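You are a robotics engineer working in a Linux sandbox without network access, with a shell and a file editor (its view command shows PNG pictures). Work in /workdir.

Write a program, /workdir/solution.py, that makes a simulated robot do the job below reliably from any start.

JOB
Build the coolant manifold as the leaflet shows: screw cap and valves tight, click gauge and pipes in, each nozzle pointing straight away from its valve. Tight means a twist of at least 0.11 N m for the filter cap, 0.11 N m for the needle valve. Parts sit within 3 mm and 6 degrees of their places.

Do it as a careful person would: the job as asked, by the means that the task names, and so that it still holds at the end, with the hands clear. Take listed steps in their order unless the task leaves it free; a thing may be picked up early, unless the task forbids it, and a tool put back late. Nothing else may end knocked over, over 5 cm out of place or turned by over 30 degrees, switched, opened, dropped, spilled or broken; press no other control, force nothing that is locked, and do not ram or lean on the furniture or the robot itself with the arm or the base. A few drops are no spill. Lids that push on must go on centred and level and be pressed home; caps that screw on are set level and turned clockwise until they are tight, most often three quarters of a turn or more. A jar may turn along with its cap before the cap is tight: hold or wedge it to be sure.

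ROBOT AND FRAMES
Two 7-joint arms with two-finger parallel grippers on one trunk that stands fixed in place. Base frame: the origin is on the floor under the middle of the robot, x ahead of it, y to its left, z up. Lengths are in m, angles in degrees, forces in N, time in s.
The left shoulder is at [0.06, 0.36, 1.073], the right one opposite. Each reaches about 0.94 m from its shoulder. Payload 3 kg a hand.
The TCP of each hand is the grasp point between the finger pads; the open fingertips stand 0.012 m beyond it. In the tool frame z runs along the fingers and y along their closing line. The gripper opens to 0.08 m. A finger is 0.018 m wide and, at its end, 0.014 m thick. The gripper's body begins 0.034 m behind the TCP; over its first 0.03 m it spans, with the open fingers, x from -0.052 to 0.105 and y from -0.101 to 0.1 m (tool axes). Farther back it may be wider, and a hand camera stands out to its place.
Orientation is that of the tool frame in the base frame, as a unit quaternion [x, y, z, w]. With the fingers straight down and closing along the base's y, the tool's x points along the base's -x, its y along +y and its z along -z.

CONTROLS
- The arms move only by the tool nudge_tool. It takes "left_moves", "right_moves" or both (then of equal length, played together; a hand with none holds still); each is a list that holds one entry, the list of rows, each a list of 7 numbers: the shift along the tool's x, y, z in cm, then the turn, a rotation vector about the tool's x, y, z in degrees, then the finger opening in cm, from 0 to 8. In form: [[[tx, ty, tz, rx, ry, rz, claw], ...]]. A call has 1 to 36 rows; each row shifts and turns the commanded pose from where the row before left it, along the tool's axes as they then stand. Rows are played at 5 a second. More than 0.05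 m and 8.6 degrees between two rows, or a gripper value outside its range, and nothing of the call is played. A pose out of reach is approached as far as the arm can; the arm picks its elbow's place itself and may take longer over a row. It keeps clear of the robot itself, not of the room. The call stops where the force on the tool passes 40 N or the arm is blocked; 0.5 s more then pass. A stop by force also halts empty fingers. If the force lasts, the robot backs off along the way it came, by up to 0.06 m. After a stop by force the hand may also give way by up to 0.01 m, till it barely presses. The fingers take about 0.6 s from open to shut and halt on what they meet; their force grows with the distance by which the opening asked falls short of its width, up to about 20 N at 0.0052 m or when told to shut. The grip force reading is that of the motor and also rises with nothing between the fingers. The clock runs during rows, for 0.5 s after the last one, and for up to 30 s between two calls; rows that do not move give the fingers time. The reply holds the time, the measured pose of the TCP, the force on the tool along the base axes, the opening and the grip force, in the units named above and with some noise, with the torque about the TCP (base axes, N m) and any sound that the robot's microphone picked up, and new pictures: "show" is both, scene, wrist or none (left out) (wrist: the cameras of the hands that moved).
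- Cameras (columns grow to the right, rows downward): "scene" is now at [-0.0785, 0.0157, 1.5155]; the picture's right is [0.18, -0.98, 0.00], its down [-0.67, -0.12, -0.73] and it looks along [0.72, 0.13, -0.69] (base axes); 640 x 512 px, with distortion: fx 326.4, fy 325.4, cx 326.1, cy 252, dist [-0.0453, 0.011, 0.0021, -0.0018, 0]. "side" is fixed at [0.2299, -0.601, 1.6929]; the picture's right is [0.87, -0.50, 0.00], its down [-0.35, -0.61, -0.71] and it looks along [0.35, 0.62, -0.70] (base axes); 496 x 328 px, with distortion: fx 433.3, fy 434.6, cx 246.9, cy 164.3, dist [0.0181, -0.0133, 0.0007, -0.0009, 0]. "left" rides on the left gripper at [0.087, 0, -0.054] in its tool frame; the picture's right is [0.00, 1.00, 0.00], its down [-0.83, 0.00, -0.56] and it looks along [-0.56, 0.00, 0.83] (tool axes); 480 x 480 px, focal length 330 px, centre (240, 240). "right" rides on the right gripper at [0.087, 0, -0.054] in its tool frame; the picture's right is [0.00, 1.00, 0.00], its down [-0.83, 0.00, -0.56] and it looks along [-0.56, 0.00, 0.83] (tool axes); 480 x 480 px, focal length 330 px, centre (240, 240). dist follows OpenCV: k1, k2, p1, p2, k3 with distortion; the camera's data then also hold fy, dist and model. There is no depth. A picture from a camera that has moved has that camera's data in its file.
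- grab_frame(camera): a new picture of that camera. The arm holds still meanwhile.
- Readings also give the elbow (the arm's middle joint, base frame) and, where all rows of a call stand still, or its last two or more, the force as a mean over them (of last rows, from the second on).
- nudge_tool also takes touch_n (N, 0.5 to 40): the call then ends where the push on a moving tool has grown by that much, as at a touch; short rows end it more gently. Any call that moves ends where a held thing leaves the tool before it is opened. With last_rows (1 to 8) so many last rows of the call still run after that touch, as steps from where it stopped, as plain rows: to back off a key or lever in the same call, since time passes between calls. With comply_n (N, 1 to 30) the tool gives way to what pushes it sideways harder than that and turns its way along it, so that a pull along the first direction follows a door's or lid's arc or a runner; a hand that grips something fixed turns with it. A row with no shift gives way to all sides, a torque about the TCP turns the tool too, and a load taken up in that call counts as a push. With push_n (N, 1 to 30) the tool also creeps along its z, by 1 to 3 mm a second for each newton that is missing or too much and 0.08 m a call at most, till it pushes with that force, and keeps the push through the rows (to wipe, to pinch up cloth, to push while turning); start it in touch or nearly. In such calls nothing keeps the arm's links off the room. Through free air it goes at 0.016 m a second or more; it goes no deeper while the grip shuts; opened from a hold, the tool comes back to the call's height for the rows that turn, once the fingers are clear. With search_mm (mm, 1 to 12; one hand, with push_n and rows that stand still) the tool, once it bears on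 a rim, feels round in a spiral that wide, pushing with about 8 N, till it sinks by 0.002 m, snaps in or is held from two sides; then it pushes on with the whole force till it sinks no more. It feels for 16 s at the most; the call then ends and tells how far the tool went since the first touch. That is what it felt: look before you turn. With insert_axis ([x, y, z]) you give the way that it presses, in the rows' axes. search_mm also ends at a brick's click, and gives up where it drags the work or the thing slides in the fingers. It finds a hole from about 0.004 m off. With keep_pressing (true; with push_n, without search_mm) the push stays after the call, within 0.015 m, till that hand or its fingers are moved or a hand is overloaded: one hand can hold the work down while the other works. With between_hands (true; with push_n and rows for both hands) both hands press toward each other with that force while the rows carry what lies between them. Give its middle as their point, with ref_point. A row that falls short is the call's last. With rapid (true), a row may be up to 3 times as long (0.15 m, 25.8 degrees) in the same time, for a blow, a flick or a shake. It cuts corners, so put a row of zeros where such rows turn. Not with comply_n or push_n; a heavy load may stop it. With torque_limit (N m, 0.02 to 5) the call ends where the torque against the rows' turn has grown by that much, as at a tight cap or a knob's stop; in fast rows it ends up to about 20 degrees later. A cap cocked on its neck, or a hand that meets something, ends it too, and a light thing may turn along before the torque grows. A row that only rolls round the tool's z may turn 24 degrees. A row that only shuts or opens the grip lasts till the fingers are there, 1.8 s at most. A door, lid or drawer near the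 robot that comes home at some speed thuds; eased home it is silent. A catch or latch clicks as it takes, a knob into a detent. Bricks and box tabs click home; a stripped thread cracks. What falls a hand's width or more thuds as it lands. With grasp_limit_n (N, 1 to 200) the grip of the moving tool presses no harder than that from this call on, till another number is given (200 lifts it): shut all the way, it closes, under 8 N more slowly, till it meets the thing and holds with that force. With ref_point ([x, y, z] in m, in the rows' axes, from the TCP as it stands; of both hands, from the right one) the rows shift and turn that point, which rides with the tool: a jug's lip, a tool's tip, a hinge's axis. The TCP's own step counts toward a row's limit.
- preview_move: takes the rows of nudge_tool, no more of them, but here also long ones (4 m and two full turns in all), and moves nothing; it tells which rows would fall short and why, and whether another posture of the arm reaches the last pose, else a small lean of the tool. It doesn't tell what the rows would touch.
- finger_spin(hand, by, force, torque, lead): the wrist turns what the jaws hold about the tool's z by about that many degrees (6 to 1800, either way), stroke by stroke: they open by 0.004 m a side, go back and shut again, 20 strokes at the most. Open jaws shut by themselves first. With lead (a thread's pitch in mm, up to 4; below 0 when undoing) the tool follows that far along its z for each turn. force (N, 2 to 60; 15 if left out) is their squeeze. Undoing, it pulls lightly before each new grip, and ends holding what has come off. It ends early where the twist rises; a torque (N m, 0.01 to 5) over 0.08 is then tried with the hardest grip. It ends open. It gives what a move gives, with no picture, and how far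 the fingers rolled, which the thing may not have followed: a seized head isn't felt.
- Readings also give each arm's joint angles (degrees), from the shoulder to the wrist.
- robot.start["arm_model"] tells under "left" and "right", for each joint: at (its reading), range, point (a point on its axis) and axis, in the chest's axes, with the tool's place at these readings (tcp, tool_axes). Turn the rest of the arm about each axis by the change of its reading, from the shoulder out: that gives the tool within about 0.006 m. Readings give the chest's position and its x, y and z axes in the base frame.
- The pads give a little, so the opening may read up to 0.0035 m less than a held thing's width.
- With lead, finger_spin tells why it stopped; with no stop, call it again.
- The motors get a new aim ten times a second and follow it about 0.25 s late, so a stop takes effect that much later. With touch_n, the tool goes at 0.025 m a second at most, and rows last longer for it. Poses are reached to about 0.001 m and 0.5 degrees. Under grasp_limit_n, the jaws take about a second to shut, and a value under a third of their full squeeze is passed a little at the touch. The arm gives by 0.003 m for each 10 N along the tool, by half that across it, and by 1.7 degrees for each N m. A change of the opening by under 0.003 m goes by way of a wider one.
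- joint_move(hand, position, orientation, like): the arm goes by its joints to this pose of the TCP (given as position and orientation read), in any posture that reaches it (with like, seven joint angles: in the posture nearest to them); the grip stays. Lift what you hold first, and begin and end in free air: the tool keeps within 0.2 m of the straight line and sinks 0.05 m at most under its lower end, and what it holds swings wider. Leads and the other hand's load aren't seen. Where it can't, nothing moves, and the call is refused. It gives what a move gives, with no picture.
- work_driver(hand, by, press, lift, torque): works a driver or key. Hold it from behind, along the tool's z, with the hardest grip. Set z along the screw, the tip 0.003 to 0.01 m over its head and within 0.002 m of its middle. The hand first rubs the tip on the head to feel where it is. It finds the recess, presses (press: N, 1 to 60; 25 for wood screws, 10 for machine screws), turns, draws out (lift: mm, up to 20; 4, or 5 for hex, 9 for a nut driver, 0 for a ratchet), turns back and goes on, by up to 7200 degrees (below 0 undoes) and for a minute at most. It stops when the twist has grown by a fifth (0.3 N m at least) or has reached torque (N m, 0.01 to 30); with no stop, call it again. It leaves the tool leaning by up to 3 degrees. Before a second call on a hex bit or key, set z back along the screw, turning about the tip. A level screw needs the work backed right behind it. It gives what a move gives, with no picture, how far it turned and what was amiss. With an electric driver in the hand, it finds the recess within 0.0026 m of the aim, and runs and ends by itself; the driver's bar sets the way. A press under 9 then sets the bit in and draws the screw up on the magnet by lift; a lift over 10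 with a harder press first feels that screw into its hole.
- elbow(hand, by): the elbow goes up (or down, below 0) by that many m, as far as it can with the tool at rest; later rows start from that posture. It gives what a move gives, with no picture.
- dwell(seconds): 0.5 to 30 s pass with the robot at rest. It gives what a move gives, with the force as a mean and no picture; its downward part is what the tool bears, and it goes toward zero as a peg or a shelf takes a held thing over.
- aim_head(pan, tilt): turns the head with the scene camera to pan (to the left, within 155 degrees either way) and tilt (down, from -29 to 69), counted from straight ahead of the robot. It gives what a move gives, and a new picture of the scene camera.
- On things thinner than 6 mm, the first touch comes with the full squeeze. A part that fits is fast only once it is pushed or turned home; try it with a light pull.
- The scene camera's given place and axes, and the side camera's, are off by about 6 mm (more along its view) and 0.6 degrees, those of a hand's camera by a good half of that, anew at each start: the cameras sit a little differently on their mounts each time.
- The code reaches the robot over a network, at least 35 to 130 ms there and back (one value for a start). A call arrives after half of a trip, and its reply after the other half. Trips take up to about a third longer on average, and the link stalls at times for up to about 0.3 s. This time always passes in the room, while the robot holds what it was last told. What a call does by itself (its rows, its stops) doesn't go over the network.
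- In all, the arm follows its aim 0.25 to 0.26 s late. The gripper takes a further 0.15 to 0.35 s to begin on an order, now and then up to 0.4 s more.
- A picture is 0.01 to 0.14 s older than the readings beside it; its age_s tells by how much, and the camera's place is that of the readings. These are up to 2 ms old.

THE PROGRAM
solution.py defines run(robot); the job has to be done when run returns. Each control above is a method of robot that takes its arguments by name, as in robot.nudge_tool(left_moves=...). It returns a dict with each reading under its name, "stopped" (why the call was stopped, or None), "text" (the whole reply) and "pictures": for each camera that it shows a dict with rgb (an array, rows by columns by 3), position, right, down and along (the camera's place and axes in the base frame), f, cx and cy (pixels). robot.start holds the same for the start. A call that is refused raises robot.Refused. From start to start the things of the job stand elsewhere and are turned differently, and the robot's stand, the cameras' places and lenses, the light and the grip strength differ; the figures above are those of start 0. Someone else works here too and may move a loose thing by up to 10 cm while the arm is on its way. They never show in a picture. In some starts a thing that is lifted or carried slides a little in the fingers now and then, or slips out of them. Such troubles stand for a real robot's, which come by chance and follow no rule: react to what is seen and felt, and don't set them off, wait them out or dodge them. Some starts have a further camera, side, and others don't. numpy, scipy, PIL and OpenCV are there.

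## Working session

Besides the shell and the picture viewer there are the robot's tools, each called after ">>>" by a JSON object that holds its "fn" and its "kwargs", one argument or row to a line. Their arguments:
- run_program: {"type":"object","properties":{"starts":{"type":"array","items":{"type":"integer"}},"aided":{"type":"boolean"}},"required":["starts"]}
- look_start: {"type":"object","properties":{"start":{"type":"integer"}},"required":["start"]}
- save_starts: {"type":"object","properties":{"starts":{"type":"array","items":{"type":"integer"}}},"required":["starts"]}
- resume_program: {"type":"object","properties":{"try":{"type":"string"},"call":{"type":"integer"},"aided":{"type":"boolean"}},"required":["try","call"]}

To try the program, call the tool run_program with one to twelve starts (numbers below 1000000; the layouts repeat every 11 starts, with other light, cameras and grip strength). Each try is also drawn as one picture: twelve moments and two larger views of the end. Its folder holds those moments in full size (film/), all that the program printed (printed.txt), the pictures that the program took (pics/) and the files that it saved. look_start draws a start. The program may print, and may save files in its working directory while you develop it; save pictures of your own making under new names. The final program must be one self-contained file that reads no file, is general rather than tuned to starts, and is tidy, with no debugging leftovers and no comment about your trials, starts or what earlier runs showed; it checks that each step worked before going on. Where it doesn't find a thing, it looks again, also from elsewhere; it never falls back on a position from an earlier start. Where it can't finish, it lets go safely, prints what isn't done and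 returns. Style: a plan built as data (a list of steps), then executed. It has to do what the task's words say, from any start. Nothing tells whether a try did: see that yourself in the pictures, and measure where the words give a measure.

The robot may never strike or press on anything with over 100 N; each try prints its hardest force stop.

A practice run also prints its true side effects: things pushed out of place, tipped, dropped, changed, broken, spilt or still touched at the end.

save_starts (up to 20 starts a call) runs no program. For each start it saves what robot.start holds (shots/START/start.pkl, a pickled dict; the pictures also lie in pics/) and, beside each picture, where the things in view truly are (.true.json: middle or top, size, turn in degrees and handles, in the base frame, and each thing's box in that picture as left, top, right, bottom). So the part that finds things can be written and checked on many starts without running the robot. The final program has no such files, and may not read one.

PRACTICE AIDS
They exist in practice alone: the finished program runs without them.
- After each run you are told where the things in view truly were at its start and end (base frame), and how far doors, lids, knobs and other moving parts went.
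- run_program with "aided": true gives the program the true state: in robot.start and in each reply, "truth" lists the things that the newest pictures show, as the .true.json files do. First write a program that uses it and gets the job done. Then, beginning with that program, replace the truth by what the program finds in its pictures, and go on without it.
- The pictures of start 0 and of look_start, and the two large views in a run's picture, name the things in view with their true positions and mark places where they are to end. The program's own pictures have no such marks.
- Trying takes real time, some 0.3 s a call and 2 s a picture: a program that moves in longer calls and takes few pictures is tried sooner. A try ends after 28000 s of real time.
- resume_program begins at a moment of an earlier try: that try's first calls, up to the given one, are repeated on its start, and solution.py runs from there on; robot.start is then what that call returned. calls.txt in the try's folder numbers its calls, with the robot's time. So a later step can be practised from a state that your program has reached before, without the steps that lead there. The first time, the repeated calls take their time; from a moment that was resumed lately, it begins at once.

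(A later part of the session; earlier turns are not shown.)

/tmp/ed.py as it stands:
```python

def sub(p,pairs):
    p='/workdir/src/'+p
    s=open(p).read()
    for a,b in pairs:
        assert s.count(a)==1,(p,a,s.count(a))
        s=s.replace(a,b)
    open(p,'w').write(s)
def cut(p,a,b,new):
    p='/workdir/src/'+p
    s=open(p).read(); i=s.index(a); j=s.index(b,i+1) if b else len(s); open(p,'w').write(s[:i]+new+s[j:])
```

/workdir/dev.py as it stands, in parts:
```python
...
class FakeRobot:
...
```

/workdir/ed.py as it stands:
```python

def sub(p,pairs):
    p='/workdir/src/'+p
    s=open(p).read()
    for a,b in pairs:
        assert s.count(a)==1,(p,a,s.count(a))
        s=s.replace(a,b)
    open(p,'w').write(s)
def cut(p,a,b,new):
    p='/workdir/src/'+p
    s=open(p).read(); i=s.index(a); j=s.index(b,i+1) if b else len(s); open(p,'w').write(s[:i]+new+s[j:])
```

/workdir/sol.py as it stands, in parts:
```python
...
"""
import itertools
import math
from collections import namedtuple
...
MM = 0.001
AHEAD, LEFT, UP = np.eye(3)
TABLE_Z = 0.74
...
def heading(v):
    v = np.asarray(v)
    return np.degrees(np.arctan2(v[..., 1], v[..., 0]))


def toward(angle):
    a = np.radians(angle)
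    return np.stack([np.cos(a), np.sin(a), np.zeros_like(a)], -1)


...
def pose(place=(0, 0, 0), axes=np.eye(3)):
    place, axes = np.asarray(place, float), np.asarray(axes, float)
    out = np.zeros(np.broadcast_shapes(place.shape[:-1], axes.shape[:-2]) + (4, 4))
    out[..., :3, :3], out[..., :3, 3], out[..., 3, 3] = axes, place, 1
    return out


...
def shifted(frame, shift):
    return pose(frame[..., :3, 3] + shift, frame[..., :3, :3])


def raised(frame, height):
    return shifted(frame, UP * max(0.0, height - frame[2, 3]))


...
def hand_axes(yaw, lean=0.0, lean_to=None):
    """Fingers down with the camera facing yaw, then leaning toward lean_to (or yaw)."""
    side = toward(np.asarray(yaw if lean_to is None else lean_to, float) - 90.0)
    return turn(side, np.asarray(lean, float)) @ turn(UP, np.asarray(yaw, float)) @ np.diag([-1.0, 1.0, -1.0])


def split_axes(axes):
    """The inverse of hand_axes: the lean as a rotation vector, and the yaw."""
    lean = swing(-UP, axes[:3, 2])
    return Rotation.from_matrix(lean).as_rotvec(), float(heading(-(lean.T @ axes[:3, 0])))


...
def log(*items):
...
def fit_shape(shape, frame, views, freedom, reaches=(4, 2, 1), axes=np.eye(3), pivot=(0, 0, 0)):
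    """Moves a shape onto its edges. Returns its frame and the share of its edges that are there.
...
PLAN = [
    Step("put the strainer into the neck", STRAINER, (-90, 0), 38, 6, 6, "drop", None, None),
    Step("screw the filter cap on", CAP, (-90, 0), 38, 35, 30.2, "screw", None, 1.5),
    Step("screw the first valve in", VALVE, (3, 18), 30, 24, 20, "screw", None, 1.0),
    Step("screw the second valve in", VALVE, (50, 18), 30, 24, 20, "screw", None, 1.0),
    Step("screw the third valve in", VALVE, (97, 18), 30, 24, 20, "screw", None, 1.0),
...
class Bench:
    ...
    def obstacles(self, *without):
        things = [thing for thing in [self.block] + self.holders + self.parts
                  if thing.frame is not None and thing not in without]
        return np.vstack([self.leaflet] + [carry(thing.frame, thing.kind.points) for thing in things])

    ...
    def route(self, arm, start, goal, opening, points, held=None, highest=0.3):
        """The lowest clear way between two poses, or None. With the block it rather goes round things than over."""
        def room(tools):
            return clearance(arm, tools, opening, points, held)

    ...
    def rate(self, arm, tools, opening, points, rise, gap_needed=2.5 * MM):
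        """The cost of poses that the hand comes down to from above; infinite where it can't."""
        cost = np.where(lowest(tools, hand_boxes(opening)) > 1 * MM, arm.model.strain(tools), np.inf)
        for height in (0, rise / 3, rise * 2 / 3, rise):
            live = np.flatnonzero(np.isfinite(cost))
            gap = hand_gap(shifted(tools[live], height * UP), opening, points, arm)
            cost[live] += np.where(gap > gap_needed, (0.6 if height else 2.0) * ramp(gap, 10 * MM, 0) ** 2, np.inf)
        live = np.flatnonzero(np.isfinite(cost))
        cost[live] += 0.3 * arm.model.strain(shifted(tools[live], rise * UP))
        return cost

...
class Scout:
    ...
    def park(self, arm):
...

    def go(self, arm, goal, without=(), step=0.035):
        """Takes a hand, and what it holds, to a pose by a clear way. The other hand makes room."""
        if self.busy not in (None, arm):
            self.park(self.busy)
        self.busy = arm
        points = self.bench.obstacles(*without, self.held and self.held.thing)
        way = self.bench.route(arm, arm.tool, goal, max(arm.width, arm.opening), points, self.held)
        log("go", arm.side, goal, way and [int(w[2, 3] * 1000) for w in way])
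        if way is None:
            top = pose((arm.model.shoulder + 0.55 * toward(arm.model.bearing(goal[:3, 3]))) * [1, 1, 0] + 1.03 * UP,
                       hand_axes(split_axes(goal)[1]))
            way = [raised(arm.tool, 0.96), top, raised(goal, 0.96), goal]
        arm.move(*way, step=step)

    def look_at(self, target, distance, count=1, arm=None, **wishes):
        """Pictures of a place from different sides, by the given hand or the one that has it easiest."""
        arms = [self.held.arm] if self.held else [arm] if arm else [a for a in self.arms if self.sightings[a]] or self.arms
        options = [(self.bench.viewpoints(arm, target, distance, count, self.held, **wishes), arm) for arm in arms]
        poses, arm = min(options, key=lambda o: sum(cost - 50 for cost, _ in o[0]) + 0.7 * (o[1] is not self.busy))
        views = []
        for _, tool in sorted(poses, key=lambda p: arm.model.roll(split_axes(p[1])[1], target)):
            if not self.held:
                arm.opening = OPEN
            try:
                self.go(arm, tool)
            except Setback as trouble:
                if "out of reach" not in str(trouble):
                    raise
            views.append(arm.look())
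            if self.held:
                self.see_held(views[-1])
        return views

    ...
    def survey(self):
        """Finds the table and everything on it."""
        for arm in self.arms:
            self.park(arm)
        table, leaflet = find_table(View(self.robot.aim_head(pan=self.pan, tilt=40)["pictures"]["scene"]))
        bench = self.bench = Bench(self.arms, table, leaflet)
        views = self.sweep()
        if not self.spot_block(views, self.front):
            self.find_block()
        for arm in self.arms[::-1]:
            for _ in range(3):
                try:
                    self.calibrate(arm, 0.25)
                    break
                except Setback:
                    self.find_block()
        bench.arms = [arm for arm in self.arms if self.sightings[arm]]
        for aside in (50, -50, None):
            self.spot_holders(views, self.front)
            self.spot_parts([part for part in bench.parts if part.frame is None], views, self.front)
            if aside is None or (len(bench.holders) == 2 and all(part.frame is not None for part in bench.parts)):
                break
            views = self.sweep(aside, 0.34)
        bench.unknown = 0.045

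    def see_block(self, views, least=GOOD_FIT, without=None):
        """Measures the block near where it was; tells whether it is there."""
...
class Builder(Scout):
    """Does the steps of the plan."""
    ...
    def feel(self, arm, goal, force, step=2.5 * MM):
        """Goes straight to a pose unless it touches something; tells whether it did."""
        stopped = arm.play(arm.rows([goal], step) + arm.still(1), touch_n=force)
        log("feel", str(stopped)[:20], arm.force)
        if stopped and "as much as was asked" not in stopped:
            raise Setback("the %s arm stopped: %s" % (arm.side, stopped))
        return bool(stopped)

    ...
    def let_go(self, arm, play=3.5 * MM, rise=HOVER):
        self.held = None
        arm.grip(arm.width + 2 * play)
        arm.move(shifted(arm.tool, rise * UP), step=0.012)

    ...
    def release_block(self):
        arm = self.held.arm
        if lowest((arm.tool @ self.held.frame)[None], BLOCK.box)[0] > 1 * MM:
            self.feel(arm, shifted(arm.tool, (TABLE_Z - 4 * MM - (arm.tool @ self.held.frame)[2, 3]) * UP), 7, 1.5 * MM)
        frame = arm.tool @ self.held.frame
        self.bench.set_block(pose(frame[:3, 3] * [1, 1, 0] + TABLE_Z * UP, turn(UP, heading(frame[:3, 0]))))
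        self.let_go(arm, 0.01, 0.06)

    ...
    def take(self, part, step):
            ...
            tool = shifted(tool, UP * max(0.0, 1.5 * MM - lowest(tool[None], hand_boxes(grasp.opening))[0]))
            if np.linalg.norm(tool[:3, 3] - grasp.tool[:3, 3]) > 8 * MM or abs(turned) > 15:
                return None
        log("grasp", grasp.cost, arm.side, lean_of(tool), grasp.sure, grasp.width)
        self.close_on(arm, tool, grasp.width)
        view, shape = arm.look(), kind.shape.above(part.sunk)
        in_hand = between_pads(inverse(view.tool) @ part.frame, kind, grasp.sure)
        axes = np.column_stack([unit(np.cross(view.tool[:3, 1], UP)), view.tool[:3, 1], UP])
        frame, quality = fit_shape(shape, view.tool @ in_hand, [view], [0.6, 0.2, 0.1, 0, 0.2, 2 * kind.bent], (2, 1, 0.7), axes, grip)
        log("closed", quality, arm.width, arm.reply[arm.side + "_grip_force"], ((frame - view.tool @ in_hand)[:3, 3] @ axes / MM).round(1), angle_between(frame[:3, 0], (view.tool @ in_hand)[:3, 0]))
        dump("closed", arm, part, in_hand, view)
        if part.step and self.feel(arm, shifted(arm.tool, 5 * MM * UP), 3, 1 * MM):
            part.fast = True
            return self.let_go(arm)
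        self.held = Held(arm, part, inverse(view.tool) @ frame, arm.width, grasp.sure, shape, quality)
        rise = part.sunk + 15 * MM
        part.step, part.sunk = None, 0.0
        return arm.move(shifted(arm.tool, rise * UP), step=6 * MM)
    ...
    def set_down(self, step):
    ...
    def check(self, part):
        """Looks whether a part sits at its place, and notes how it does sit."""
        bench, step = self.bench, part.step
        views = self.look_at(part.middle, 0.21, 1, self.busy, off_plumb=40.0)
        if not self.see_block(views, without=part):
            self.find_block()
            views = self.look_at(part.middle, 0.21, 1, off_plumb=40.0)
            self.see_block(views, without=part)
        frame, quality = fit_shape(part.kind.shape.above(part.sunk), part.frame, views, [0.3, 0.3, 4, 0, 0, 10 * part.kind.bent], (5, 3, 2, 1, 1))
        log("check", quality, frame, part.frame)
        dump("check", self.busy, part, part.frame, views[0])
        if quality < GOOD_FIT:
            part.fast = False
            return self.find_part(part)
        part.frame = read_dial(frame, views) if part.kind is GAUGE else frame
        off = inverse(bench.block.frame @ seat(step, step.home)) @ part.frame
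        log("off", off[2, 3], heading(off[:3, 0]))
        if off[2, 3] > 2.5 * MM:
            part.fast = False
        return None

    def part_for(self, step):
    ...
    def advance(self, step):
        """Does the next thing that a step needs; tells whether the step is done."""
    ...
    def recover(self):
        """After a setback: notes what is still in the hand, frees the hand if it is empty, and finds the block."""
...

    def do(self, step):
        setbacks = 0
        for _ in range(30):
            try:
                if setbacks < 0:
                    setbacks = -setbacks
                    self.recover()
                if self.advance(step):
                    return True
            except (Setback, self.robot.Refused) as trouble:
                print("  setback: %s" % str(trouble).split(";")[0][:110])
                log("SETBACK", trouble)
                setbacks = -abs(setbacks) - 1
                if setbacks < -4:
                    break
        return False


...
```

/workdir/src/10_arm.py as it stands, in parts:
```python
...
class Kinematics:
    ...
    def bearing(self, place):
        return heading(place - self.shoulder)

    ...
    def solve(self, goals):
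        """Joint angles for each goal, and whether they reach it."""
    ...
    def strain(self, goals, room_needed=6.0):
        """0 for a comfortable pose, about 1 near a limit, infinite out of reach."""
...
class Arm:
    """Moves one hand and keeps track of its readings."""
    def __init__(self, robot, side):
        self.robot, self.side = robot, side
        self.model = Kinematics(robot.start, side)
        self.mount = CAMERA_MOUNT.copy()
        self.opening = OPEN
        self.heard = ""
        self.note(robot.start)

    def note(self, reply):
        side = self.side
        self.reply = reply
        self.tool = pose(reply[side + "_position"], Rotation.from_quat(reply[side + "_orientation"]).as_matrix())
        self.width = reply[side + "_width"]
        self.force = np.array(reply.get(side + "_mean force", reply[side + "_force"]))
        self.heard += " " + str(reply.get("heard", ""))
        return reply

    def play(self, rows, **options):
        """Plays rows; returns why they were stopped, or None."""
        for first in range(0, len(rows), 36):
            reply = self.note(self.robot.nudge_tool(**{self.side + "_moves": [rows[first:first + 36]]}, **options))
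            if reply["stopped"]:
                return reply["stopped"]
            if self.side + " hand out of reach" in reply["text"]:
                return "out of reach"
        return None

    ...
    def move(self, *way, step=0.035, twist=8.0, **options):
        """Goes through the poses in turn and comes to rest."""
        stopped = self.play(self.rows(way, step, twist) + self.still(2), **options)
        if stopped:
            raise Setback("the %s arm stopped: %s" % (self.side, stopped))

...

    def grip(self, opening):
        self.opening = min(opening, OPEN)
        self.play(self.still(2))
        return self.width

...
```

View /tmp/a.png

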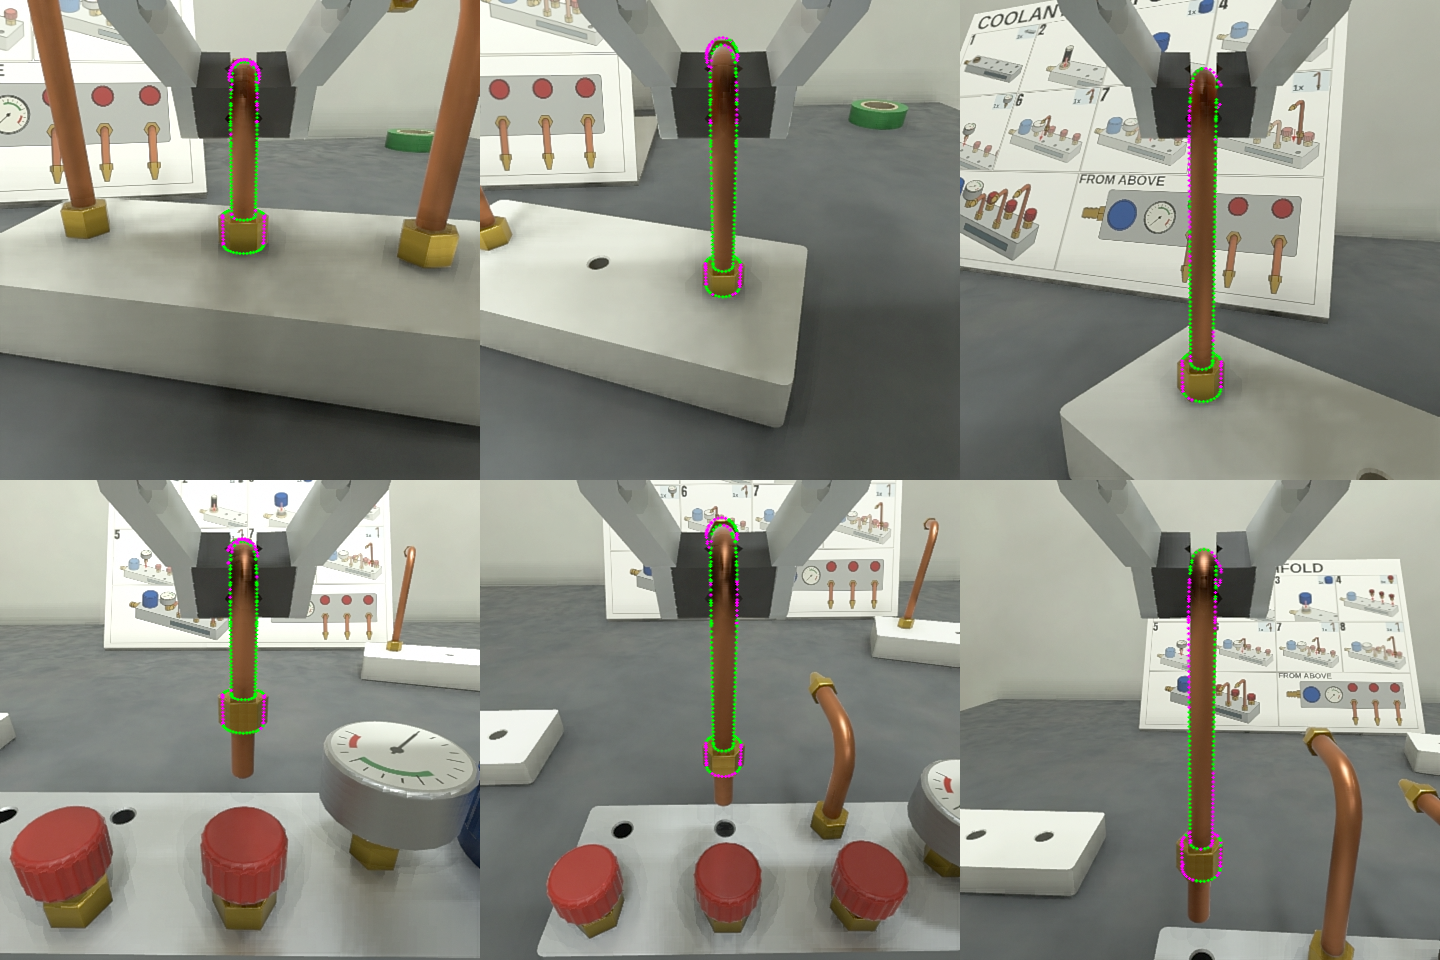

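```bash
cd /workdir && python3 - <<'E'
exec(open('/tmp/ed.py').read())
sub('10_arm.py',[
('''        self.heard = ""
        self.note(robot.start)
''','''        self.heard = ""
        self.missed = []
        self.note(robot.start)
'''),
('''        self.width = reply[side + "_width"]
''','''        self.width, self.joints = reply[side + "_width"], np.array(reply[side + "_joint angles"])
'''),
('''                return "out of reach"
''','''                log("REACH", self.joints.round(), self.model.solve(self.tool[None])[0][0].round(), reply["text"].split("out of reach")[1][:200])
                self.missed.append(self.tool)
                return "out of reach"
'''),
('''    def grip(self, opening):
''','''    def twisted_for(self, goal):
        """Whether the shoulder has swung round as the elbow passed over it, which takes reach from a far goal."""
        return abs(self.joints[2]) > 75 and self.model.solve(goal[None])[0][0, 1] > 12

    def untwist(self, goal):
        """Goes by the joints to a pose, into the usual posture."""
        self.note(self.robot.joint_move(hand=self.side, position=goal[:3, 3].tolist(),
                                        orientation=Rotation.from_matrix(goal[:3, :3]).as_quat().tolist(),
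                                        like=self.model.solve(goal[None])[0][0].tolist()))
        log("UNTWIST", self.joints.round(), self.reply["stopped"], self.reply["t"])

    def doubt(self, tools):
        """A cost for poses like those at which the arm has fallen short."""
        return sum(5.0 * ((np.linalg.norm((tools - miss)[:, :3, 3] * [1, 1, 0.4], axis=1) < 0.025)
                          & (np.abs(tools - miss)[:, :3, :3].max((1, 2)) < 0.3)) for miss in self.missed)

    def grip(self, opening):
'''),
])
sub('30_bench.py',[
('''> 1 * MM, arm.model.strain(tools), np.inf)
''','''> 1 * MM, arm.model.strain(tools) + arm.doubt(tools), np.inf)
'''),
])
cut('40_scout.py','    def go(self','    def look_at','''    def go(self, arm, goal, without=(), step=0.035):
        """Takes a hand, and what it holds, to a pose. The other hand makes room."""
        if self.busy not in (None, arm):
            self.park(self.busy)
        self.busy = arm
        for last in (False, True):
            if arm.twisted_for(goal) and not without:
                log("twisted", arm.joints.round())
                self.travel(arm, arm.aloft(goal, 0.52), without, step)
                arm.untwist(arm.aloft(goal, 0.62))
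            try:
                self.travel(arm, goal, without, step)
            except Setback as trouble:
                if last or "out of reach" not in str(trouble) or not arm.twisted_for(goal):
                    raise
            if without or not arm.twisted_for(goal):
                break

    def travel(self, arm, goal, without, step):
        """Goes by a clear way; where none shows, by one high above everything."""
        points = self.bench.obstacles(*without, self.held and self.held.thing)
        way = self.bench.route(arm, arm.tool, goal, max(arm.width, arm.opening), points, self.held)
        log("go", arm.side, goal, way and [int(w[2, 3] * 1000) for w in way])
        arm.move(*(way or [raised(arm.tool, 0.96), arm.aloft(goal, 0.55), raised(goal, 0.96), goal]), step=step)
        log("   go joints", *arm.joints.round().astype(int), "|", *arm.model.solve(arm.tool[None])[0][0].round().astype(int))

''')
sub('10_arm.py',[
('''    def twisted_for(self''','''    def aloft(self, goal, distance):
        """An upright pose high above the table, on the way out to a goal."""
        place = self.model.shoulder + distance * toward(self.model.bearing(goal[:3, 3]))
        return pose(place * [1, 1, 0] + 1.03 * UP, hand_axes(split_axes(goal)[1]))

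    def twisted_for(self''')])
sub('50_build.py',[
('''        frame, quality = fit_shape(shape, view.tool @ in_hand, [view], [0.6, 0.2, 0.1, 0, 0.2, 2 * kind.bent], (2, 1, 0.7), axes, grip)
''','''        nozzle_shows = kind.bent and in_hand[0, 0] > 0.3
        frame, quality = fit_shape(shape, view.tool @ in_hand, [view], [0.6, 0.2, 0.1, 0, 0.2, 2 * nozzle_shows],
                                   (2, 1, 0.7), axes, grip)
'''),
('''        if off[2, 3] > 2.5 * MM:
            part.fast = False
        return None
''','''        part.fast &= bool(off[2, 3] < 2.5 * MM)
        if part.fast and part.kind.bent and abs(heading(off[:3, 0])) > 6:
            print("Not right: the %s has clicked in %.0f degrees askew" % (part.kind.name, abs(heading(off[:3, 0]))))
        return None
'''),
])
cut('50_build.py','    def do(self',None,'''    def persist(self, work):
        """Repeats a piece of work until it is done, recovering from a few setbacks; tells whether it got done."""
        setbacks, upset = 0, False
        for _ in range(30):
            try:
                if upset:
                    self.recover()
                upset = False
                if work():
                    return True
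            except (Setback, self.robot.Refused) as trouble:
                print("  setback: %s" % str(trouble).split(";")[0][:110])
                log("SETBACK", trouble)
                setbacks, upset = setbacks + 1, True
                if setbacks > 5:
                    break
        return False

    def withdraw(self):
        """Puts down whatever is still held, and takes the hand away."""
        arm = self.busy
        for action in (lambda: self.held.thing is self.bench.block and self.release_block(),
                       lambda: self.set_down(PLAN[0]),
                       lambda: self.feel(arm, shifted(arm.tool, (TABLE_Z - arm.tool[2, 3]) * UP), 3)):
            with contextlib.suppress(Setback, self.robot.Refused):
                if self.held:
                    action()
        with contextlib.suppress(Setback, self.robot.Refused):
            if self.held:
                self.let_go(arm)
            if arm:
                self.park(arm)


def run(robot):
    builder = Builder(robot)
    to_do = list(PLAN)
    if builder.persist(builder.survey):
        while to_do and builder.persist(lambda: builder.advance(to_do[0])):
            log("Done: " + to_do[0].title)
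            del to_do[0]
    builder.withdraw()
    if to_do:
        print("Not done: " + "; ".join(step.title for step in to_do))
''')
sub('00_head.py',[('import itertools\n','import contextlib\nimport itertools\n')])
sub('40_scout.py',[('''        bench.unknown = 0.045
''','''        bench.unknown = 0.045
        return True
'''),
('''        """Finds the table and everything on it."""
        for arm in self.arms:
            self.park(arm)
''','''        """Finds the table and everything on it."""
        for arm in sorted(self.arms, key=lambda arm: arm is not self.busy):
            self.park(arm)
''')])
E
sh build.sh && cp sol.py solution.py && cat > t7.py <<'E'
from dev import *
rb=FakeRobot(4); a=Arm(rb,'right')
for z in (.77,.85,.95,1.03,1.12):
    P=pose([[.06+d,-.36,z] for d in np.arange(.36,.75,.04)],hand_axes(0))
    print(z,a.model.solve(P)[0][:,1].round())
print(a.doubt(P)); a.missed.append(P[2]); print(a.doubt(P), a.twisted_for(P[-1]), a.aloft(P[-1],.6).round(2))
E
python3 t7.py
```

```text
0.77 [16. 19. 22. 25. 29. 33. 37. 42. 47. 54.]
0.85 [-3.  3.  7. 12. 17. 22. 27. 33. 39. 45.]
0.95 [-21. -14.  -7.  -1.   5.  11.  17.  23.  30.  37.]
1.03 [-31. -23. -16.  -9.  -2.   4.  11.  18.  25.  33.]
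1.12 [-36. -28. -21. -14.  -7.   0.   7.  15.  23.  33.]
0
[0. 0. 5. 0. 0. 0. 0. 0. 0. 0.] False [[-1.    0.    0.    0.66]
 [ 0.    1.    0.   -0.36]
 [ 0.    0.   -1.    1.03]
 [ 0.    0.    0.    1.  ]]
```

>>> {"fn": "run_program", "kwargs": {
  "starts": [11,13,14,15,16,17,18,19,20,21]
}}

```text
start 11: the program ran to its end; ended at 805 s after 234 calls; force stops 0; side effects: none; picture: runs/014_start11/film.png
truly, at the start (base frame, m): manifold block middle [0.812, 0.051, 0.759], turned -175.0 degrees; gauze strainer middle [0.706, 0.13, 0.764], turned -93.0 degrees; filter cap middle [0.628, -0.117, 0.756], turned -142.0 degrees; pressure gauge middle [0.867, 0.368, 0.766], turned 159.0 degrees; needle valve middle [0.606, 0.369, 0.758], turned -80.0 degrees; short nozzle pipe middle [0.834, -0.161, 0.784], turned 91.0 degrees; needle valve middle [0.744, 0.214, 0.758], turned -138.0 degrees; middle nozzle pipe middle [0.842, -0.205, 0.797], turned 116.0 degrees; needle valve middle [0.664, 0.128, 0.758], turned -8.0 degrees; tall nozzle pipe middle [0.824, -0.103, 0.809], turned 101.0 degrees; pipe holder middle [0.81, -0.161, 0.753], turned -79.0 degrees; valve holder middle [0.715, 0.41, 0.75], turned -90.0 degrees
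truly, at the end (base frame, m): manifold block middle [0.645, -0.321, 0.759], turned 75.0 degrees; gauze strainer middle [0.626, -0.394, 0.77], turned -47.0 degrees; filter cap middle [0.626, -0.394, 0.786], turned -133.0 degrees; pressure gauge middle [0.867, 0.368, 0.766], turned 159.0 degrees; needle valve middle [0.606, 0.369, 0.758], turned -80.0 degrees; short nozzle pipe middle [0.834, -0.161, 0.784], turned 91.0 degrees; needle valve middle [0.744, 0.214, 0.758], turned -138.0 degrees; middle nozzle pipe middle [0.842, -0.205, 0.797], turned 116.0 degrees; needle valve middle [0.632, -0.299, 0.779], turned -5.0 degrees; tall nozzle pipe middle [0.824, -0.103, 0.809], turned 101.0 degrees
  setback: the fingers met something on their way down
  setback: the fingers met something on their way down
  setback: the fingers met something on their way down
  setback: there is no way to take the needle valve
  setback: there is no way to take the needle valve
  setback: there is no way to take the needle valve
  setback: there is no way to take the needle valve
  setback: there is no way to take the needle valve
  setback: there is no way to take the needle valve
Not done: screw the second valve in; screw the third valve in; click the gauge in; click the short pipe in; click the middle pipe in; click the tall pipe in

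start 13: the program ran to its end; ended at 395 s after 138 calls; force stops 0; side effects: none; picture: runs/014_start13/film.png
truly, at the start (base frame, m): manifold block middle [0.832, 0.109, 0.759], turned 176.0 degrees; gauze strainer middle [0.623, 0.033, 0.764], turned -80.0 degrees; filter cap middle [0.653, -0.202, 0.756], turned -8.0 degrees; pressure gauge middle [0.69, 0.196, 0.766], turned -127.0 degrees; needle valve middle [0.624, 0.511, 0.758], turned 42.0 degrees; short nozzle pipe middle [0.844, -0.048, 0.784], turned 116.0 degrees; needle valve middle [0.743, 0.271, 0.758], turned 70.0 degrees; middle nozzle pipe middle [0.871, -0.084, 0.797], turned 142.0 degrees; needle valve middle [0.653, 0.455, 0.758], turned 44.0 degrees; tall nozzle pipe middle [0.81, 0.0, 0.809], turned 126.0 degrees; valve holder middle [0.715, 0.41, 0.75], turned -90.0 degrees; pipe holder middle [0.823, -0.059, 0.753], turned -54.0 degrees
truly, at the end (base frame, m): manifold block middle [0.832, 0.109, 0.759], turned 176.0 degrees; gauze strainer middle [0.623, 0.033, 0.764], turned -80.0 degrees; filter cap middle [0.653, -0.202, 0.756], turned -8.0 degrees; pressure gauge middle [0.69, 0.196, 0.766], turned -127.0 degrees; needle valve middle [0.624, 0.511, 0.758], turned 42.0 degrees; short nozzle pipe middle [0.844, -0.048, 0.784], turned 116.0 degrees; needle valve middle [0.743, 0.271, 0.758], turned 70.0 degrees; middle nozzle pipe middle [0.871, -0.084, 0.797], turned 142.0 degrees; needle valve middle [0.653, 0.455, 0.758], turned 44.0 degrees; tall nozzle pipe middle [0.81, 0.0, 0.809], turned 126.0 degrees
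  setback: the fingers closed to 0.0 mm instead of 64.0
  setback: the fingers closed to 0.1 mm instead of 64.0
  setback: the fingers closed to 0.3 mm instead of 64.0
  setback: the fingers closed to 0.0 mm instead of 64.0
  setback: the fingers closed to 0.1 mm instead of 64.0
  setback: the fingers closed to 0.2 mm instead of 64.0
Not done: put the strainer into the neck; screw the filter cap on; screw the first valve in; screw the second valve in; screw the third valve in; click the gauge in; click the short pipe in; click the middle pipe in; click the tall pipe in

start 14: the program ran to its end; ended at 862 s after 237 calls; force stops 0; side effects: none; picture: runs/014_start14/film.png
truly, at the start (base frame, m): manifold block middle [0.8, 0.18, 0.759], turned 31.0 degrees; gauze strainer middle [0.608, -0.288, 0.764], turned 23.0 degrees; filter cap middle [0.677, -0.051, 0.756], turned -157.0 degrees; pressure gauge middle [0.741, 0.487, 0.754], turned 16.0 degrees; needle valve middle [0.618, 0.167, 0.758], turned 151.0 degrees; short nozzle pipe middle [0.824, -0.149, 0.784], turned 60.0 degrees; needle valve middle [0.721, 0.015, 0.758], turned -173.0 degrees; middle nozzle pipe middle [0.809, -0.191, 0.797], turned 85.0 degrees; needle valve middle [0.838, 0.423, 0.758], turned -77.0 degrees; tall nozzle pipe middle [0.845, -0.094, 0.809], turned 70.0 degrees; valve holder middle [0.669, 0.435, 0.75], turned -105.0 degrees
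truly, at the end (base frame, m): manifold block middle [0.703, -0.311, 0.759], turned 119.0 degrees; gauze strainer middle [0.739, -0.375, 0.77], turned 21.0 degrees; filter cap middle [0.739, -0.376, 0.786], turned -152.0 degrees; pressure gauge middle [0.741, 0.487, 0.754], turned 16.0 degrees; needle valve middle [0.656, -0.262, 0.779], turned -10.0 degrees; short nozzle pipe middle [0.824, -0.149, 0.784], turned 60.0 degrees; needle valve middle [0.678, -0.303, 0.779], turned -169.0 degrees; middle nozzle pipe middle [0.809, -0.191, 0.797], turned 85.0 degrees; needle valve middle [0.838, 0.423, 0.758], turned -77.0 degrees; tall nozzle pipe middle [0.845, -0.094, 0.809], turned 70.0 degrees
  setback: there is no way to take the needle valve
  setback: there is no way to take the needle valve
  setback: there is no way to take the needle valve
  setback: there is no way to take the needle valve
  setback: there is no way to take the needle valve
  setback: there is no way to take the needle valve
Not done: screw the third valve in; click the gauge in; click the short pipe in; click the middle pipe in; click the tall pipe in

start 15: the program ran to its end; ended at 1333 s after 389 calls; force stops 0; side effects: none; picture: runs/014_start15/film.png
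truly, at the start (base frame, m): manifold block middle [0.728, 0.068, 0.759], turned 4.0 degrees; gauze strainer middle [0.648, -0.119, 0.764], turned 104.0 degrees; filter cap middle [0.607, -0.24, 0.756], turned -135.0 degrees; pressure gauge middle [0.606, 0.436, 0.766], turned 54.0 degrees; needle valve middle [0.848, 0.313, 0.758], turned -81.0 degrees; short nozzle pipe middle [0.834, -0.178, 0.784], turned 56.0 degrees; needle valve middle [0.773, 0.142, 0.758], turned 139.0 degrees; middle nozzle pipe middle [0.816, -0.219, 0.797], turned 81.0 degrees; needle valve middle [0.789, 0.276, 0.758], turned 162.0 degrees; tall nozzle pipe middle [0.859, -0.124, 0.809], turned 66.0 degrees; valve holder middle [0.715, 0.41, 0.75], turned -90.0 degrees
truly, at the end (base frame, m): manifold block middle [0.649, 0.064, 0.759], turned 90.0 degrees; gauze strainer middle [0.649, -0.012, 0.77], turned -92.0 degrees; filter cap middle [0.649, -0.011, 0.786], turned -131.0 degrees; pressure gauge middle [0.649, 0.039, 0.784], turned 91.0 degrees; needle valve middle [0.631, 0.176, 0.779], turned -29.0 degrees; short nozzle pipe middle [0.69, 0.083, 0.788], turned 92.0 degrees; needle valve middle [0.631, 0.082, 0.779], turned 146.0 degrees; middle nozzle pipe middle [0.69, 0.129, 0.8], turned 90.0 degrees; needle valve middle [0.631, 0.129, 0.779], turned 156.0 degrees; tall nozzle pipe middle [0.72, 0.112, 0.762], turned -173.0 degrees
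  setback: the tall nozzle pipe doesn't go into its hole
  setback: the tall nozzle pipe doesn't go into its hole
  setback: the tall nozzle pipe doesn't go into its hole
  setback: the tall nozzle pipe doesn't go into its hole
  setback: the tall nozzle pipe doesn't go into its hole
  setback: the tall nozzle pipe doesn't go into its hole
Not done: click the tall pipe in

start 16: the program ran to its end; ended at 1390 s after 418 calls; force stops 0; side effects: none; picture: runs/014_start16/film.png
truly, at the start (base frame, m): manifold block middle [0.568, -0.491, 0.759], turned -138.0 degrees; gauze strainer middle [0.653, -0.541, 0.764], turned -110.0 degrees; filter cap middle [0.364, -0.544, 0.756], turned -75.0 degrees; pressure gauge middle [0.901, -0.134, 0.766], turned -32.0 degrees; needle valve middle [0.53, -0.295, 0.758], turned -35.0 degrees; short nozzle pipe middle [0.438, -0.7, 0.784], turned 48.0 degrees; needle valve middle [0.602, -0.262, 0.758], turned -37.0 degrees; middle nozzle pipe middle [0.414, -0.738, 0.797], turned 73.0 degrees; needle valve middle [0.559, -0.375, 0.758], turned -153.0 degrees; tall nozzle pipe middle [0.47, -0.65, 0.809], turned 58.0 degrees; pipe holder middle [0.42, -0.684, 0.753], turned -122.0 degrees; valve holder middle [0.76, -0.251, 0.75], turned -135.0 degrees
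truly, at the end (base frame, m): manifold block middle [0.621, -0.471, 0.759], turned -168.0 degrees; gauze strainer middle [0.695, -0.455, 0.77], turned -113.0 degrees; filter cap middle [0.694, -0.455, 0.786], turned -37.0 degrees; pressure gauge middle [0.645, -0.466, 0.784], turned -171.0 degrees; needle valve middle [0.561, -0.502, 0.779], turned -49.0 degrees; short nozzle pipe middle [0.602, -0.441, 0.761], turned -169.0 degrees; needle valve middle [0.515, -0.512, 0.779], turned -69.0 degrees; middle nozzle pipe middle [0.563, -0.697, 0.749], turned 175.0 degrees; needle valve middle [0.607, -0.492, 0.779], turned -148.0 degrees; tall nozzle pipe middle [0.477, -0.56, 0.813], turned 162.0 degrees
  setback: the short nozzle pipe doesn't go into its hole
  setback: the short nozzle pipe doesn't go into its hole
  setback: the short nozzle pipe is not to be found
  setback: the short nozzle pipe is not to be found
  setback: the short nozzle pipe is not to be found
  setback: the short nozzle pipe is not to be found
Not done: click the short pipe in; click the middle pipe in; click the tall pipe in

start 17: the program ran to its end; ended at 295 s after 92 calls; force stops 0; side effects: none; picture: runs/014_start17/film.png
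truly, at the start (base frame, m): manifold block middle [0.819, 0.23, 0.759], turned -3.0 degrees; gauze strainer middle [0.8, 0.11, 0.764], turned -111.0 degrees; filter cap middle [0.676, -0.212, 0.756], turned -61.0 degrees; pressure gauge middle [0.8, 0.636, 0.766], turned 129.0 degrees; needle valve middle [0.595, 0.381, 0.758], turned -175.0 degrees; short nozzle pipe middle [0.897, -0.022, 0.784], turned 93.0 degrees; needle valve middle [0.626, 0.076, 0.758], turned 5.0 degrees; middle nozzle pipe middle [0.908, -0.065, 0.797], turned 118.0 degrees; needle valve middle [0.647, 0.348, 0.758], turned -8.0 degrees; tall nozzle pipe middle [0.885, 0.036, 0.809], turned 103.0 degrees; valve holder middle [0.715, 0.46, 0.75], turned -90.0 degrees; pipe holder middle [0.874, -0.023, 0.753], turned -77.0 degrees
truly, at the end (base frame, m): manifold block middle [0.819, 0.23, 0.759], turned -3.0 degrees; gauze strainer middle [0.8, 0.11, 0.764], turned -111.0 degrees; filter cap middle [0.676, -0.212, 0.756], turned -61.0 degrees; pressure gauge middle [0.8, 0.636, 0.766], turned 129.0 degrees; needle valve middle [0.595, 0.381, 0.758], turned -175.0 degrees; short nozzle pipe middle [0.897, -0.022, 0.784], turned 93.0 degrees; needle valve middle [0.626, 0.076, 0.758], turned 5.0 degrees; middle nozzle pipe middle [0.908, -0.065, 0.797], turned 118.0 degrees; needle valve middle [0.647, 0.348, 0.758], turned -8.0 degrees; tall nozzle pipe middle [0.885, 0.036, 0.809], turned 103.0 degrees
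  setback: there is no way to bring the block within reach
  setback: there is no way to bring the block within reach
  setback: there is no way to bring the block within reach
  setback: there is no way to bring the block within reach
  setback: there is no way to bring the block within reach
  setback: there is no way to bring the block within reach
Not done: put the strainer into the neck; screw the filter cap on; screw the first valve in; screw the second valve in; screw the third valve in; click the gauge in; click the short pipe in; click the middle pipe in; click the tall pipe in

start 18: the program ran to its end; ended at 1352 s after 422 calls; force stops 1, the hardest at 40 N; side effects: mf block on the floor; mf strainer on the floor; mf gauge on the floor; mf valve0 on the floor; mf valve1 on the floor; mf valve2 on the floor; picture: runs/014_start18/film.png
truly, at the start (base frame, m): manifold block middle [0.893, 0.128, 0.759], turned 103.0 degrees; gauze strainer middle [0.641, 0.205, 0.764], turned -109.0 degrees; filter cap middle [0.721, 0.075, 0.756], turned -150.0 degrees; pressure gauge middle [0.757, 0.554, 0.766], turned 15.0 degrees; needle valve middle [0.654, 0.36, 0.758], turned -93.0 degrees; short nozzle pipe middle [0.798, -0.194, 0.784], turned 43.0 degrees; needle valve middle [0.741, 0.252, 0.758], turned 143.0 degrees; middle nozzle pipe middle [0.772, -0.23, 0.797], turned 68.0 degrees; needle valve middle [0.622, 0.003, 0.758], turned -89.0 degrees; tall nozzle pipe middle [0.835, -0.147, 0.809], turned 53.0 degrees; valve holder middle [0.765, 0.41, 0.75], turned -90.0 degrees
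truly, at the end (base frame, m): manifold block middle [0.157, 0.667, 0.019], turned -110.0 degrees; gauze strainer middle [0.183, 0.738, 0.03], turned -112.0 degrees; filter cap middle [0.183, 0.737, 0.046], turned -159.0 degrees; pressure gauge middle [0.166, 0.69, 0.044], turned -111.0 degrees; needle valve middle [0.168, 0.644, 0.039], turned -95.0 degrees; short nozzle pipe middle [0.798, -0.194, 0.784], turned 43.0 degrees; needle valve middle [0.152, 0.6, 0.039], turned 157.0 degrees; middle nozzle pipe middle [0.772, -0.23, 0.797], turned 68.0 degrees; needle valve middle [0.136, 0.555, 0.039], turned -145.0 degrees; tall nozzle pipe middle [0.835, -0.147, 0.809], turned 53.0 degrees
  setback: the block is not to be found
  setback: the block is not to be found
  setback: the block is not to be found
  setback: the block is not to be found
  setback: the block is not to be found
  setback: the block is not to be found
Not done: click the short pipe in; click the middle pipe in; click the tall pipe in

start 19: the program ran to its end; ended at 994 s after 281 calls; force stops 0; side effects: none; picture: runs/014_start19/film.png
truly, at the start (base frame, m): manifold block middle [0.735, 0.112, 0.759], turned -99.0 degrees; gauze strainer middle [0.58, 0.16, 0.764], turned -31.0 degrees; filter cap middle [0.631, -0.125, 0.756], turned 101.0 degrees; pressure gauge middle [0.813, 0.533, 0.766], turned -103.0 degrees; needle valve middle [0.609, 0.224, 0.758], turned -111.0 degrees; short nozzle pipe middle [0.783, -0.192, 0.784], turned 41.0 degrees; needle valve middle [0.83, 0.175, 0.758], turned 66.0 degrees; middle nozzle pipe middle [0.755, -0.227, 0.797], turned 67.0 degrees; needle valve middle [0.627, 0.491, 0.758], turned -131.0 degrees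; tall nozzle pipe middle [0.82, -0.146, 0.809], turned 52.0 degrees; valve holder middle [0.715, 0.41, 0.75], turned -90.0 degrees; pipe holder middle [0.767, -0.174, 0.753], turned -128.0 degrees
truly, at the end (base frame, m): manifold block middle [0.646, 0.185, 0.759], turned -112.0 degrees; gauze strainer middle [0.675, 0.254, 0.77], turned -38.0 degrees; filter cap middle [0.674, 0.254, 0.786], turned 103.0 degrees; pressure gauge middle [0.656, 0.207, 0.784], turned -118.0 degrees; needle valve middle [0.656, 0.161, 0.779], turned -114.0 degrees; short nozzle pipe middle [0.601, 0.182, 0.788], turned -111.0 degrees; needle valve middle [0.639, 0.117, 0.779], turned 111.0 degrees; middle nozzle pipe middle [0.584, 0.139, 0.8], turned -112.0 degrees; needle valve middle [0.621, 0.074, 0.779], turned -134.0 degrees; tall nozzle pipe middle [0.566, 0.096, 0.813], turned -112.0 degrees

start 20: the program ran to its end; ended at 1079 s after 308 calls; force stops 0; side effects: none; picture: runs/014_start20/film.png
truly, at the start (base frame, m): manifold block middle [0.717, 0.013, 0.759], turned 178.0 degrees; gauze strainer middle [0.679, -0.078, 0.764], turned -94.0 degrees; filter cap middle [0.82, 0.153, 0.756], turned -38.0 degrees; pressure gauge middle [0.644, 0.23, 0.766], turned 140.0 degrees; needle valve middle [0.849, 0.494, 0.758], turned 127.0 degrees; short nozzle pipe middle [0.793, -0.151, 0.784], turned 57.0 degrees; needle valve middle [0.579, 0.173, 0.758], turned 75.0 degrees; middle nozzle pipe middle [0.775, -0.192, 0.797], turned 82.0 degrees; needle valve middle [0.665, 0.131, 0.758], turned 7.0 degrees; tall nozzle pipe middle [0.817, -0.097, 0.809], turned 67.0 degrees; valve holder middle [0.715, 0.41, 0.75], turned -90.0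 degrees
truly, at the end (base frame, m): manifold block middle [0.603, -0.04, 0.759], turned 89.0 degrees; gauze strainer middle [0.603, -0.115, 0.77], turned -95.0 degrees; filter cap middle [0.602, -0.114, 0.786], turned -14.0 degrees; pressure gauge middle [0.603, -0.064, 0.784], turned 87.0 degrees; needle valve middle [0.586, 0.073, 0.779], turned 162.0 degrees; short nozzle pipe middle [0.644, -0.022, 0.788], turned 90.0 degrees; needle valve middle [0.586, 0.026, 0.779], turned 93.0 degrees; middle nozzle pipe middle [0.645, 0.025, 0.8], turned 89.0 degrees; needle valve middle [0.585, -0.021, 0.779], turned 13.0 degrees; tall nozzle pipe middle [0.645, 0.072, 0.813], turned 89.0 degrees

start 21: the program ran to its end; ended at 1845 s after 586 calls; force stops 0; side effects: none; picture: runs/014_start21/film.png
truly, at the start (base frame, m): manifold block middle [0.81, 0.129, 0.759], turned 89.0 degrees; gauze strainer middle [0.697, 0.1, 0.764], turned 64.0 degrees; filter cap middle [0.746, -0.274, 0.756], turned -28.0 degrees; pressure gauge middle [0.646, 0.173, 0.766], turned 17.0 degrees; needle valve middle [0.591, 0.402, 0.758], turned -16.0 degrees; short nozzle pipe middle [0.781, -0.143, 0.784], turned 87.0 degrees; needle valve middle [0.788, 0.563, 0.749], turned -37.0 degrees; middle nozzle pipe middle [0.787, -0.187, 0.797], turned 112.0 degrees; needle valve middle [0.679, 0.306, 0.749], turned 128.0 degrees; tall nozzle pipe middle [0.775, -0.084, 0.809], turned 97.0 degrees; valve holder middle [0.742, 0.431, 0.75], turned -120.0 degrees
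truly, at the end (base frame, m): manifold block middle [0.621, -0.068, 0.759], turned 90.0 degrees; gauze strainer middle [0.621, -0.144, 0.77], turned 50.0 degrees; filter cap middle [0.621, -0.143, 0.786], turned -6.0 degrees; pressure gauge middle [0.621, -0.093, 0.784], turned 89.0 degrees; needle valve middle [0.603, -0.003, 0.779], turned -46.0 degrees; short nozzle pipe middle [0.662, -0.051, 0.788], turned 88.0 degrees; needle valve middle [0.603, 0.044, 0.779], turned 119.0 degrees; middle nozzle pipe middle [0.778, -0.175, 0.811], turned 112.0 degrees; needle valve middle [0.603, -0.05, 0.779], turned -160.0 degrees; tall nozzle pipe middle [0.775, -0.084, 0.809], turned 97.0 degrees
  setback: the middle nozzle pipe is not to be found
  setback: the middle nozzle pipe is not to be found
  setback: the middle nozzle pipe is not to be found
  setback: the middle nozzle pipe is not to be found
  setback: the middle nozzle pipe is not to be found
  setback: the middle nozzle pipe is not to be found
Not done: click the middle pipe in; click the tall pipe in
```

```bash
cd /workdir; awk '/Done: click the gauge/{f=1} f' runs/014_start18/log.txt | head -24 | cut -c1-220; grep -h "carry\|pull\|lifted" runs/014_start18/log.txt | cut -c1-200; grep -c UNTW runs/014*/log.txt; grep -h "REACH" runs/014*/log.txt | cut -c1-300 | head
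```

```text
1069 Done: click the gauge in
1082 pull 2.23 [582.6 459.3 766.0 y-92.2 t180.0] [669.6 482.4 766.0 y-92.2 t180.0]
1083 go left [669.6 482.4 826.0 y-92.2 t180.0] [826]
1093 go joints 4 34 -16 111 14 37 67 | -11 33 0 111 0 36 77
1096 block 0.607 [671.2 522.7 740.0 y-92.2 t0.0] [671.2 522.3 740.0 y-92.2 t0.0]
1099 feel None [-0.8, 0.1, 0.7]
1121 go left [581.2 476.0 990.7 y-133.1 t168.0] [990]
1123 go joints 3 10 -16 117 4 66 31 | -13 9 0 117 1 66 33
1125 block 0 [583.9 498.7 740.0 y-92.5 t0.0] [583.9 498.7 740.0 y-92.5 t0.0]
1127 go left [724.9 547.3 1063.5 y-146.9 t180.0] [1063]
1131 go joints -4 27 -15 83 7 71 13 | -16 26 0 83 0 71 18
1133 go left [726.1 353.5 1063.5 y-145.8 t180.0] [1063]
1135 go joints 10 21 -10 91 4 68 32 | 1 21 0 91 0 67 35
1138 go left [726.7 160.5 1063.5 y-145.2 t180.0] [1063]
1140 go joints 21 28 -5 81 2 72 50 | 17 27 0 81 0 72 51
1144 go left [693.5 -31.1 1051.1 y-128.1 t168.0] [1051]
1146 go joints 35 30 -4 83 0 55 83 | 32 30 0 83 -2 55 85
1148 go left [325.7 659.2 1120.0 y-176.6 t180.0] [1120]
1153 go joints 6 -42 -44 138 -28 77 -19 | -48 -28 0 139 0 69 -44
1154 go right [739.1 -238.3 1063.5 y-135.2 t180.0] [1063]
1158 go joints -31 38 57 82 -32 77 -17 | 10 26 0 84 0 71 -34
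1159 go right [740.2 -431.4 1063.5 y-134.4 t180.0] [1063]
1161 go joints -47 37 55 84 -31 75 -35 | -6 25 0 85 0 70 -52
1171 go right [250.3 -711.8 1120.0 y163.4 t180.0] [1120]
 142 pull 3.93 [811.7 169.1 765.9 y98.5 t149.0] [880.6 181.6 765.9 y98.5 t149.0]
 194 carry 18.7 [673.0 530.0 759.0 y-90.0 t165.0] [823.5 128.9 759.0 y103.2 t165.0] 6
 211 lifted [-0.12, -0.04, -11.43] [-0.03, 0.02, 0.0]
1082 pull 2.23 [582.6 459.3 766.0 y-92.2 t180.0] [669.6 482.4 766.0 y-92.2 t180.0]
runs/014_start11/log.txt:2
runs/014_start13/log.txt:3
runs/014_start14/log.txt:3
runs/014_start15/log.txt:3
runs/014_start16/log.txt:1
runs/014_start17/log.txt:3
runs/014_start18/log.txt:5
runs/014_start19/log.txt:0
runs/014_start20/log.txt:2
runs/014_start21/log.txt:8
```

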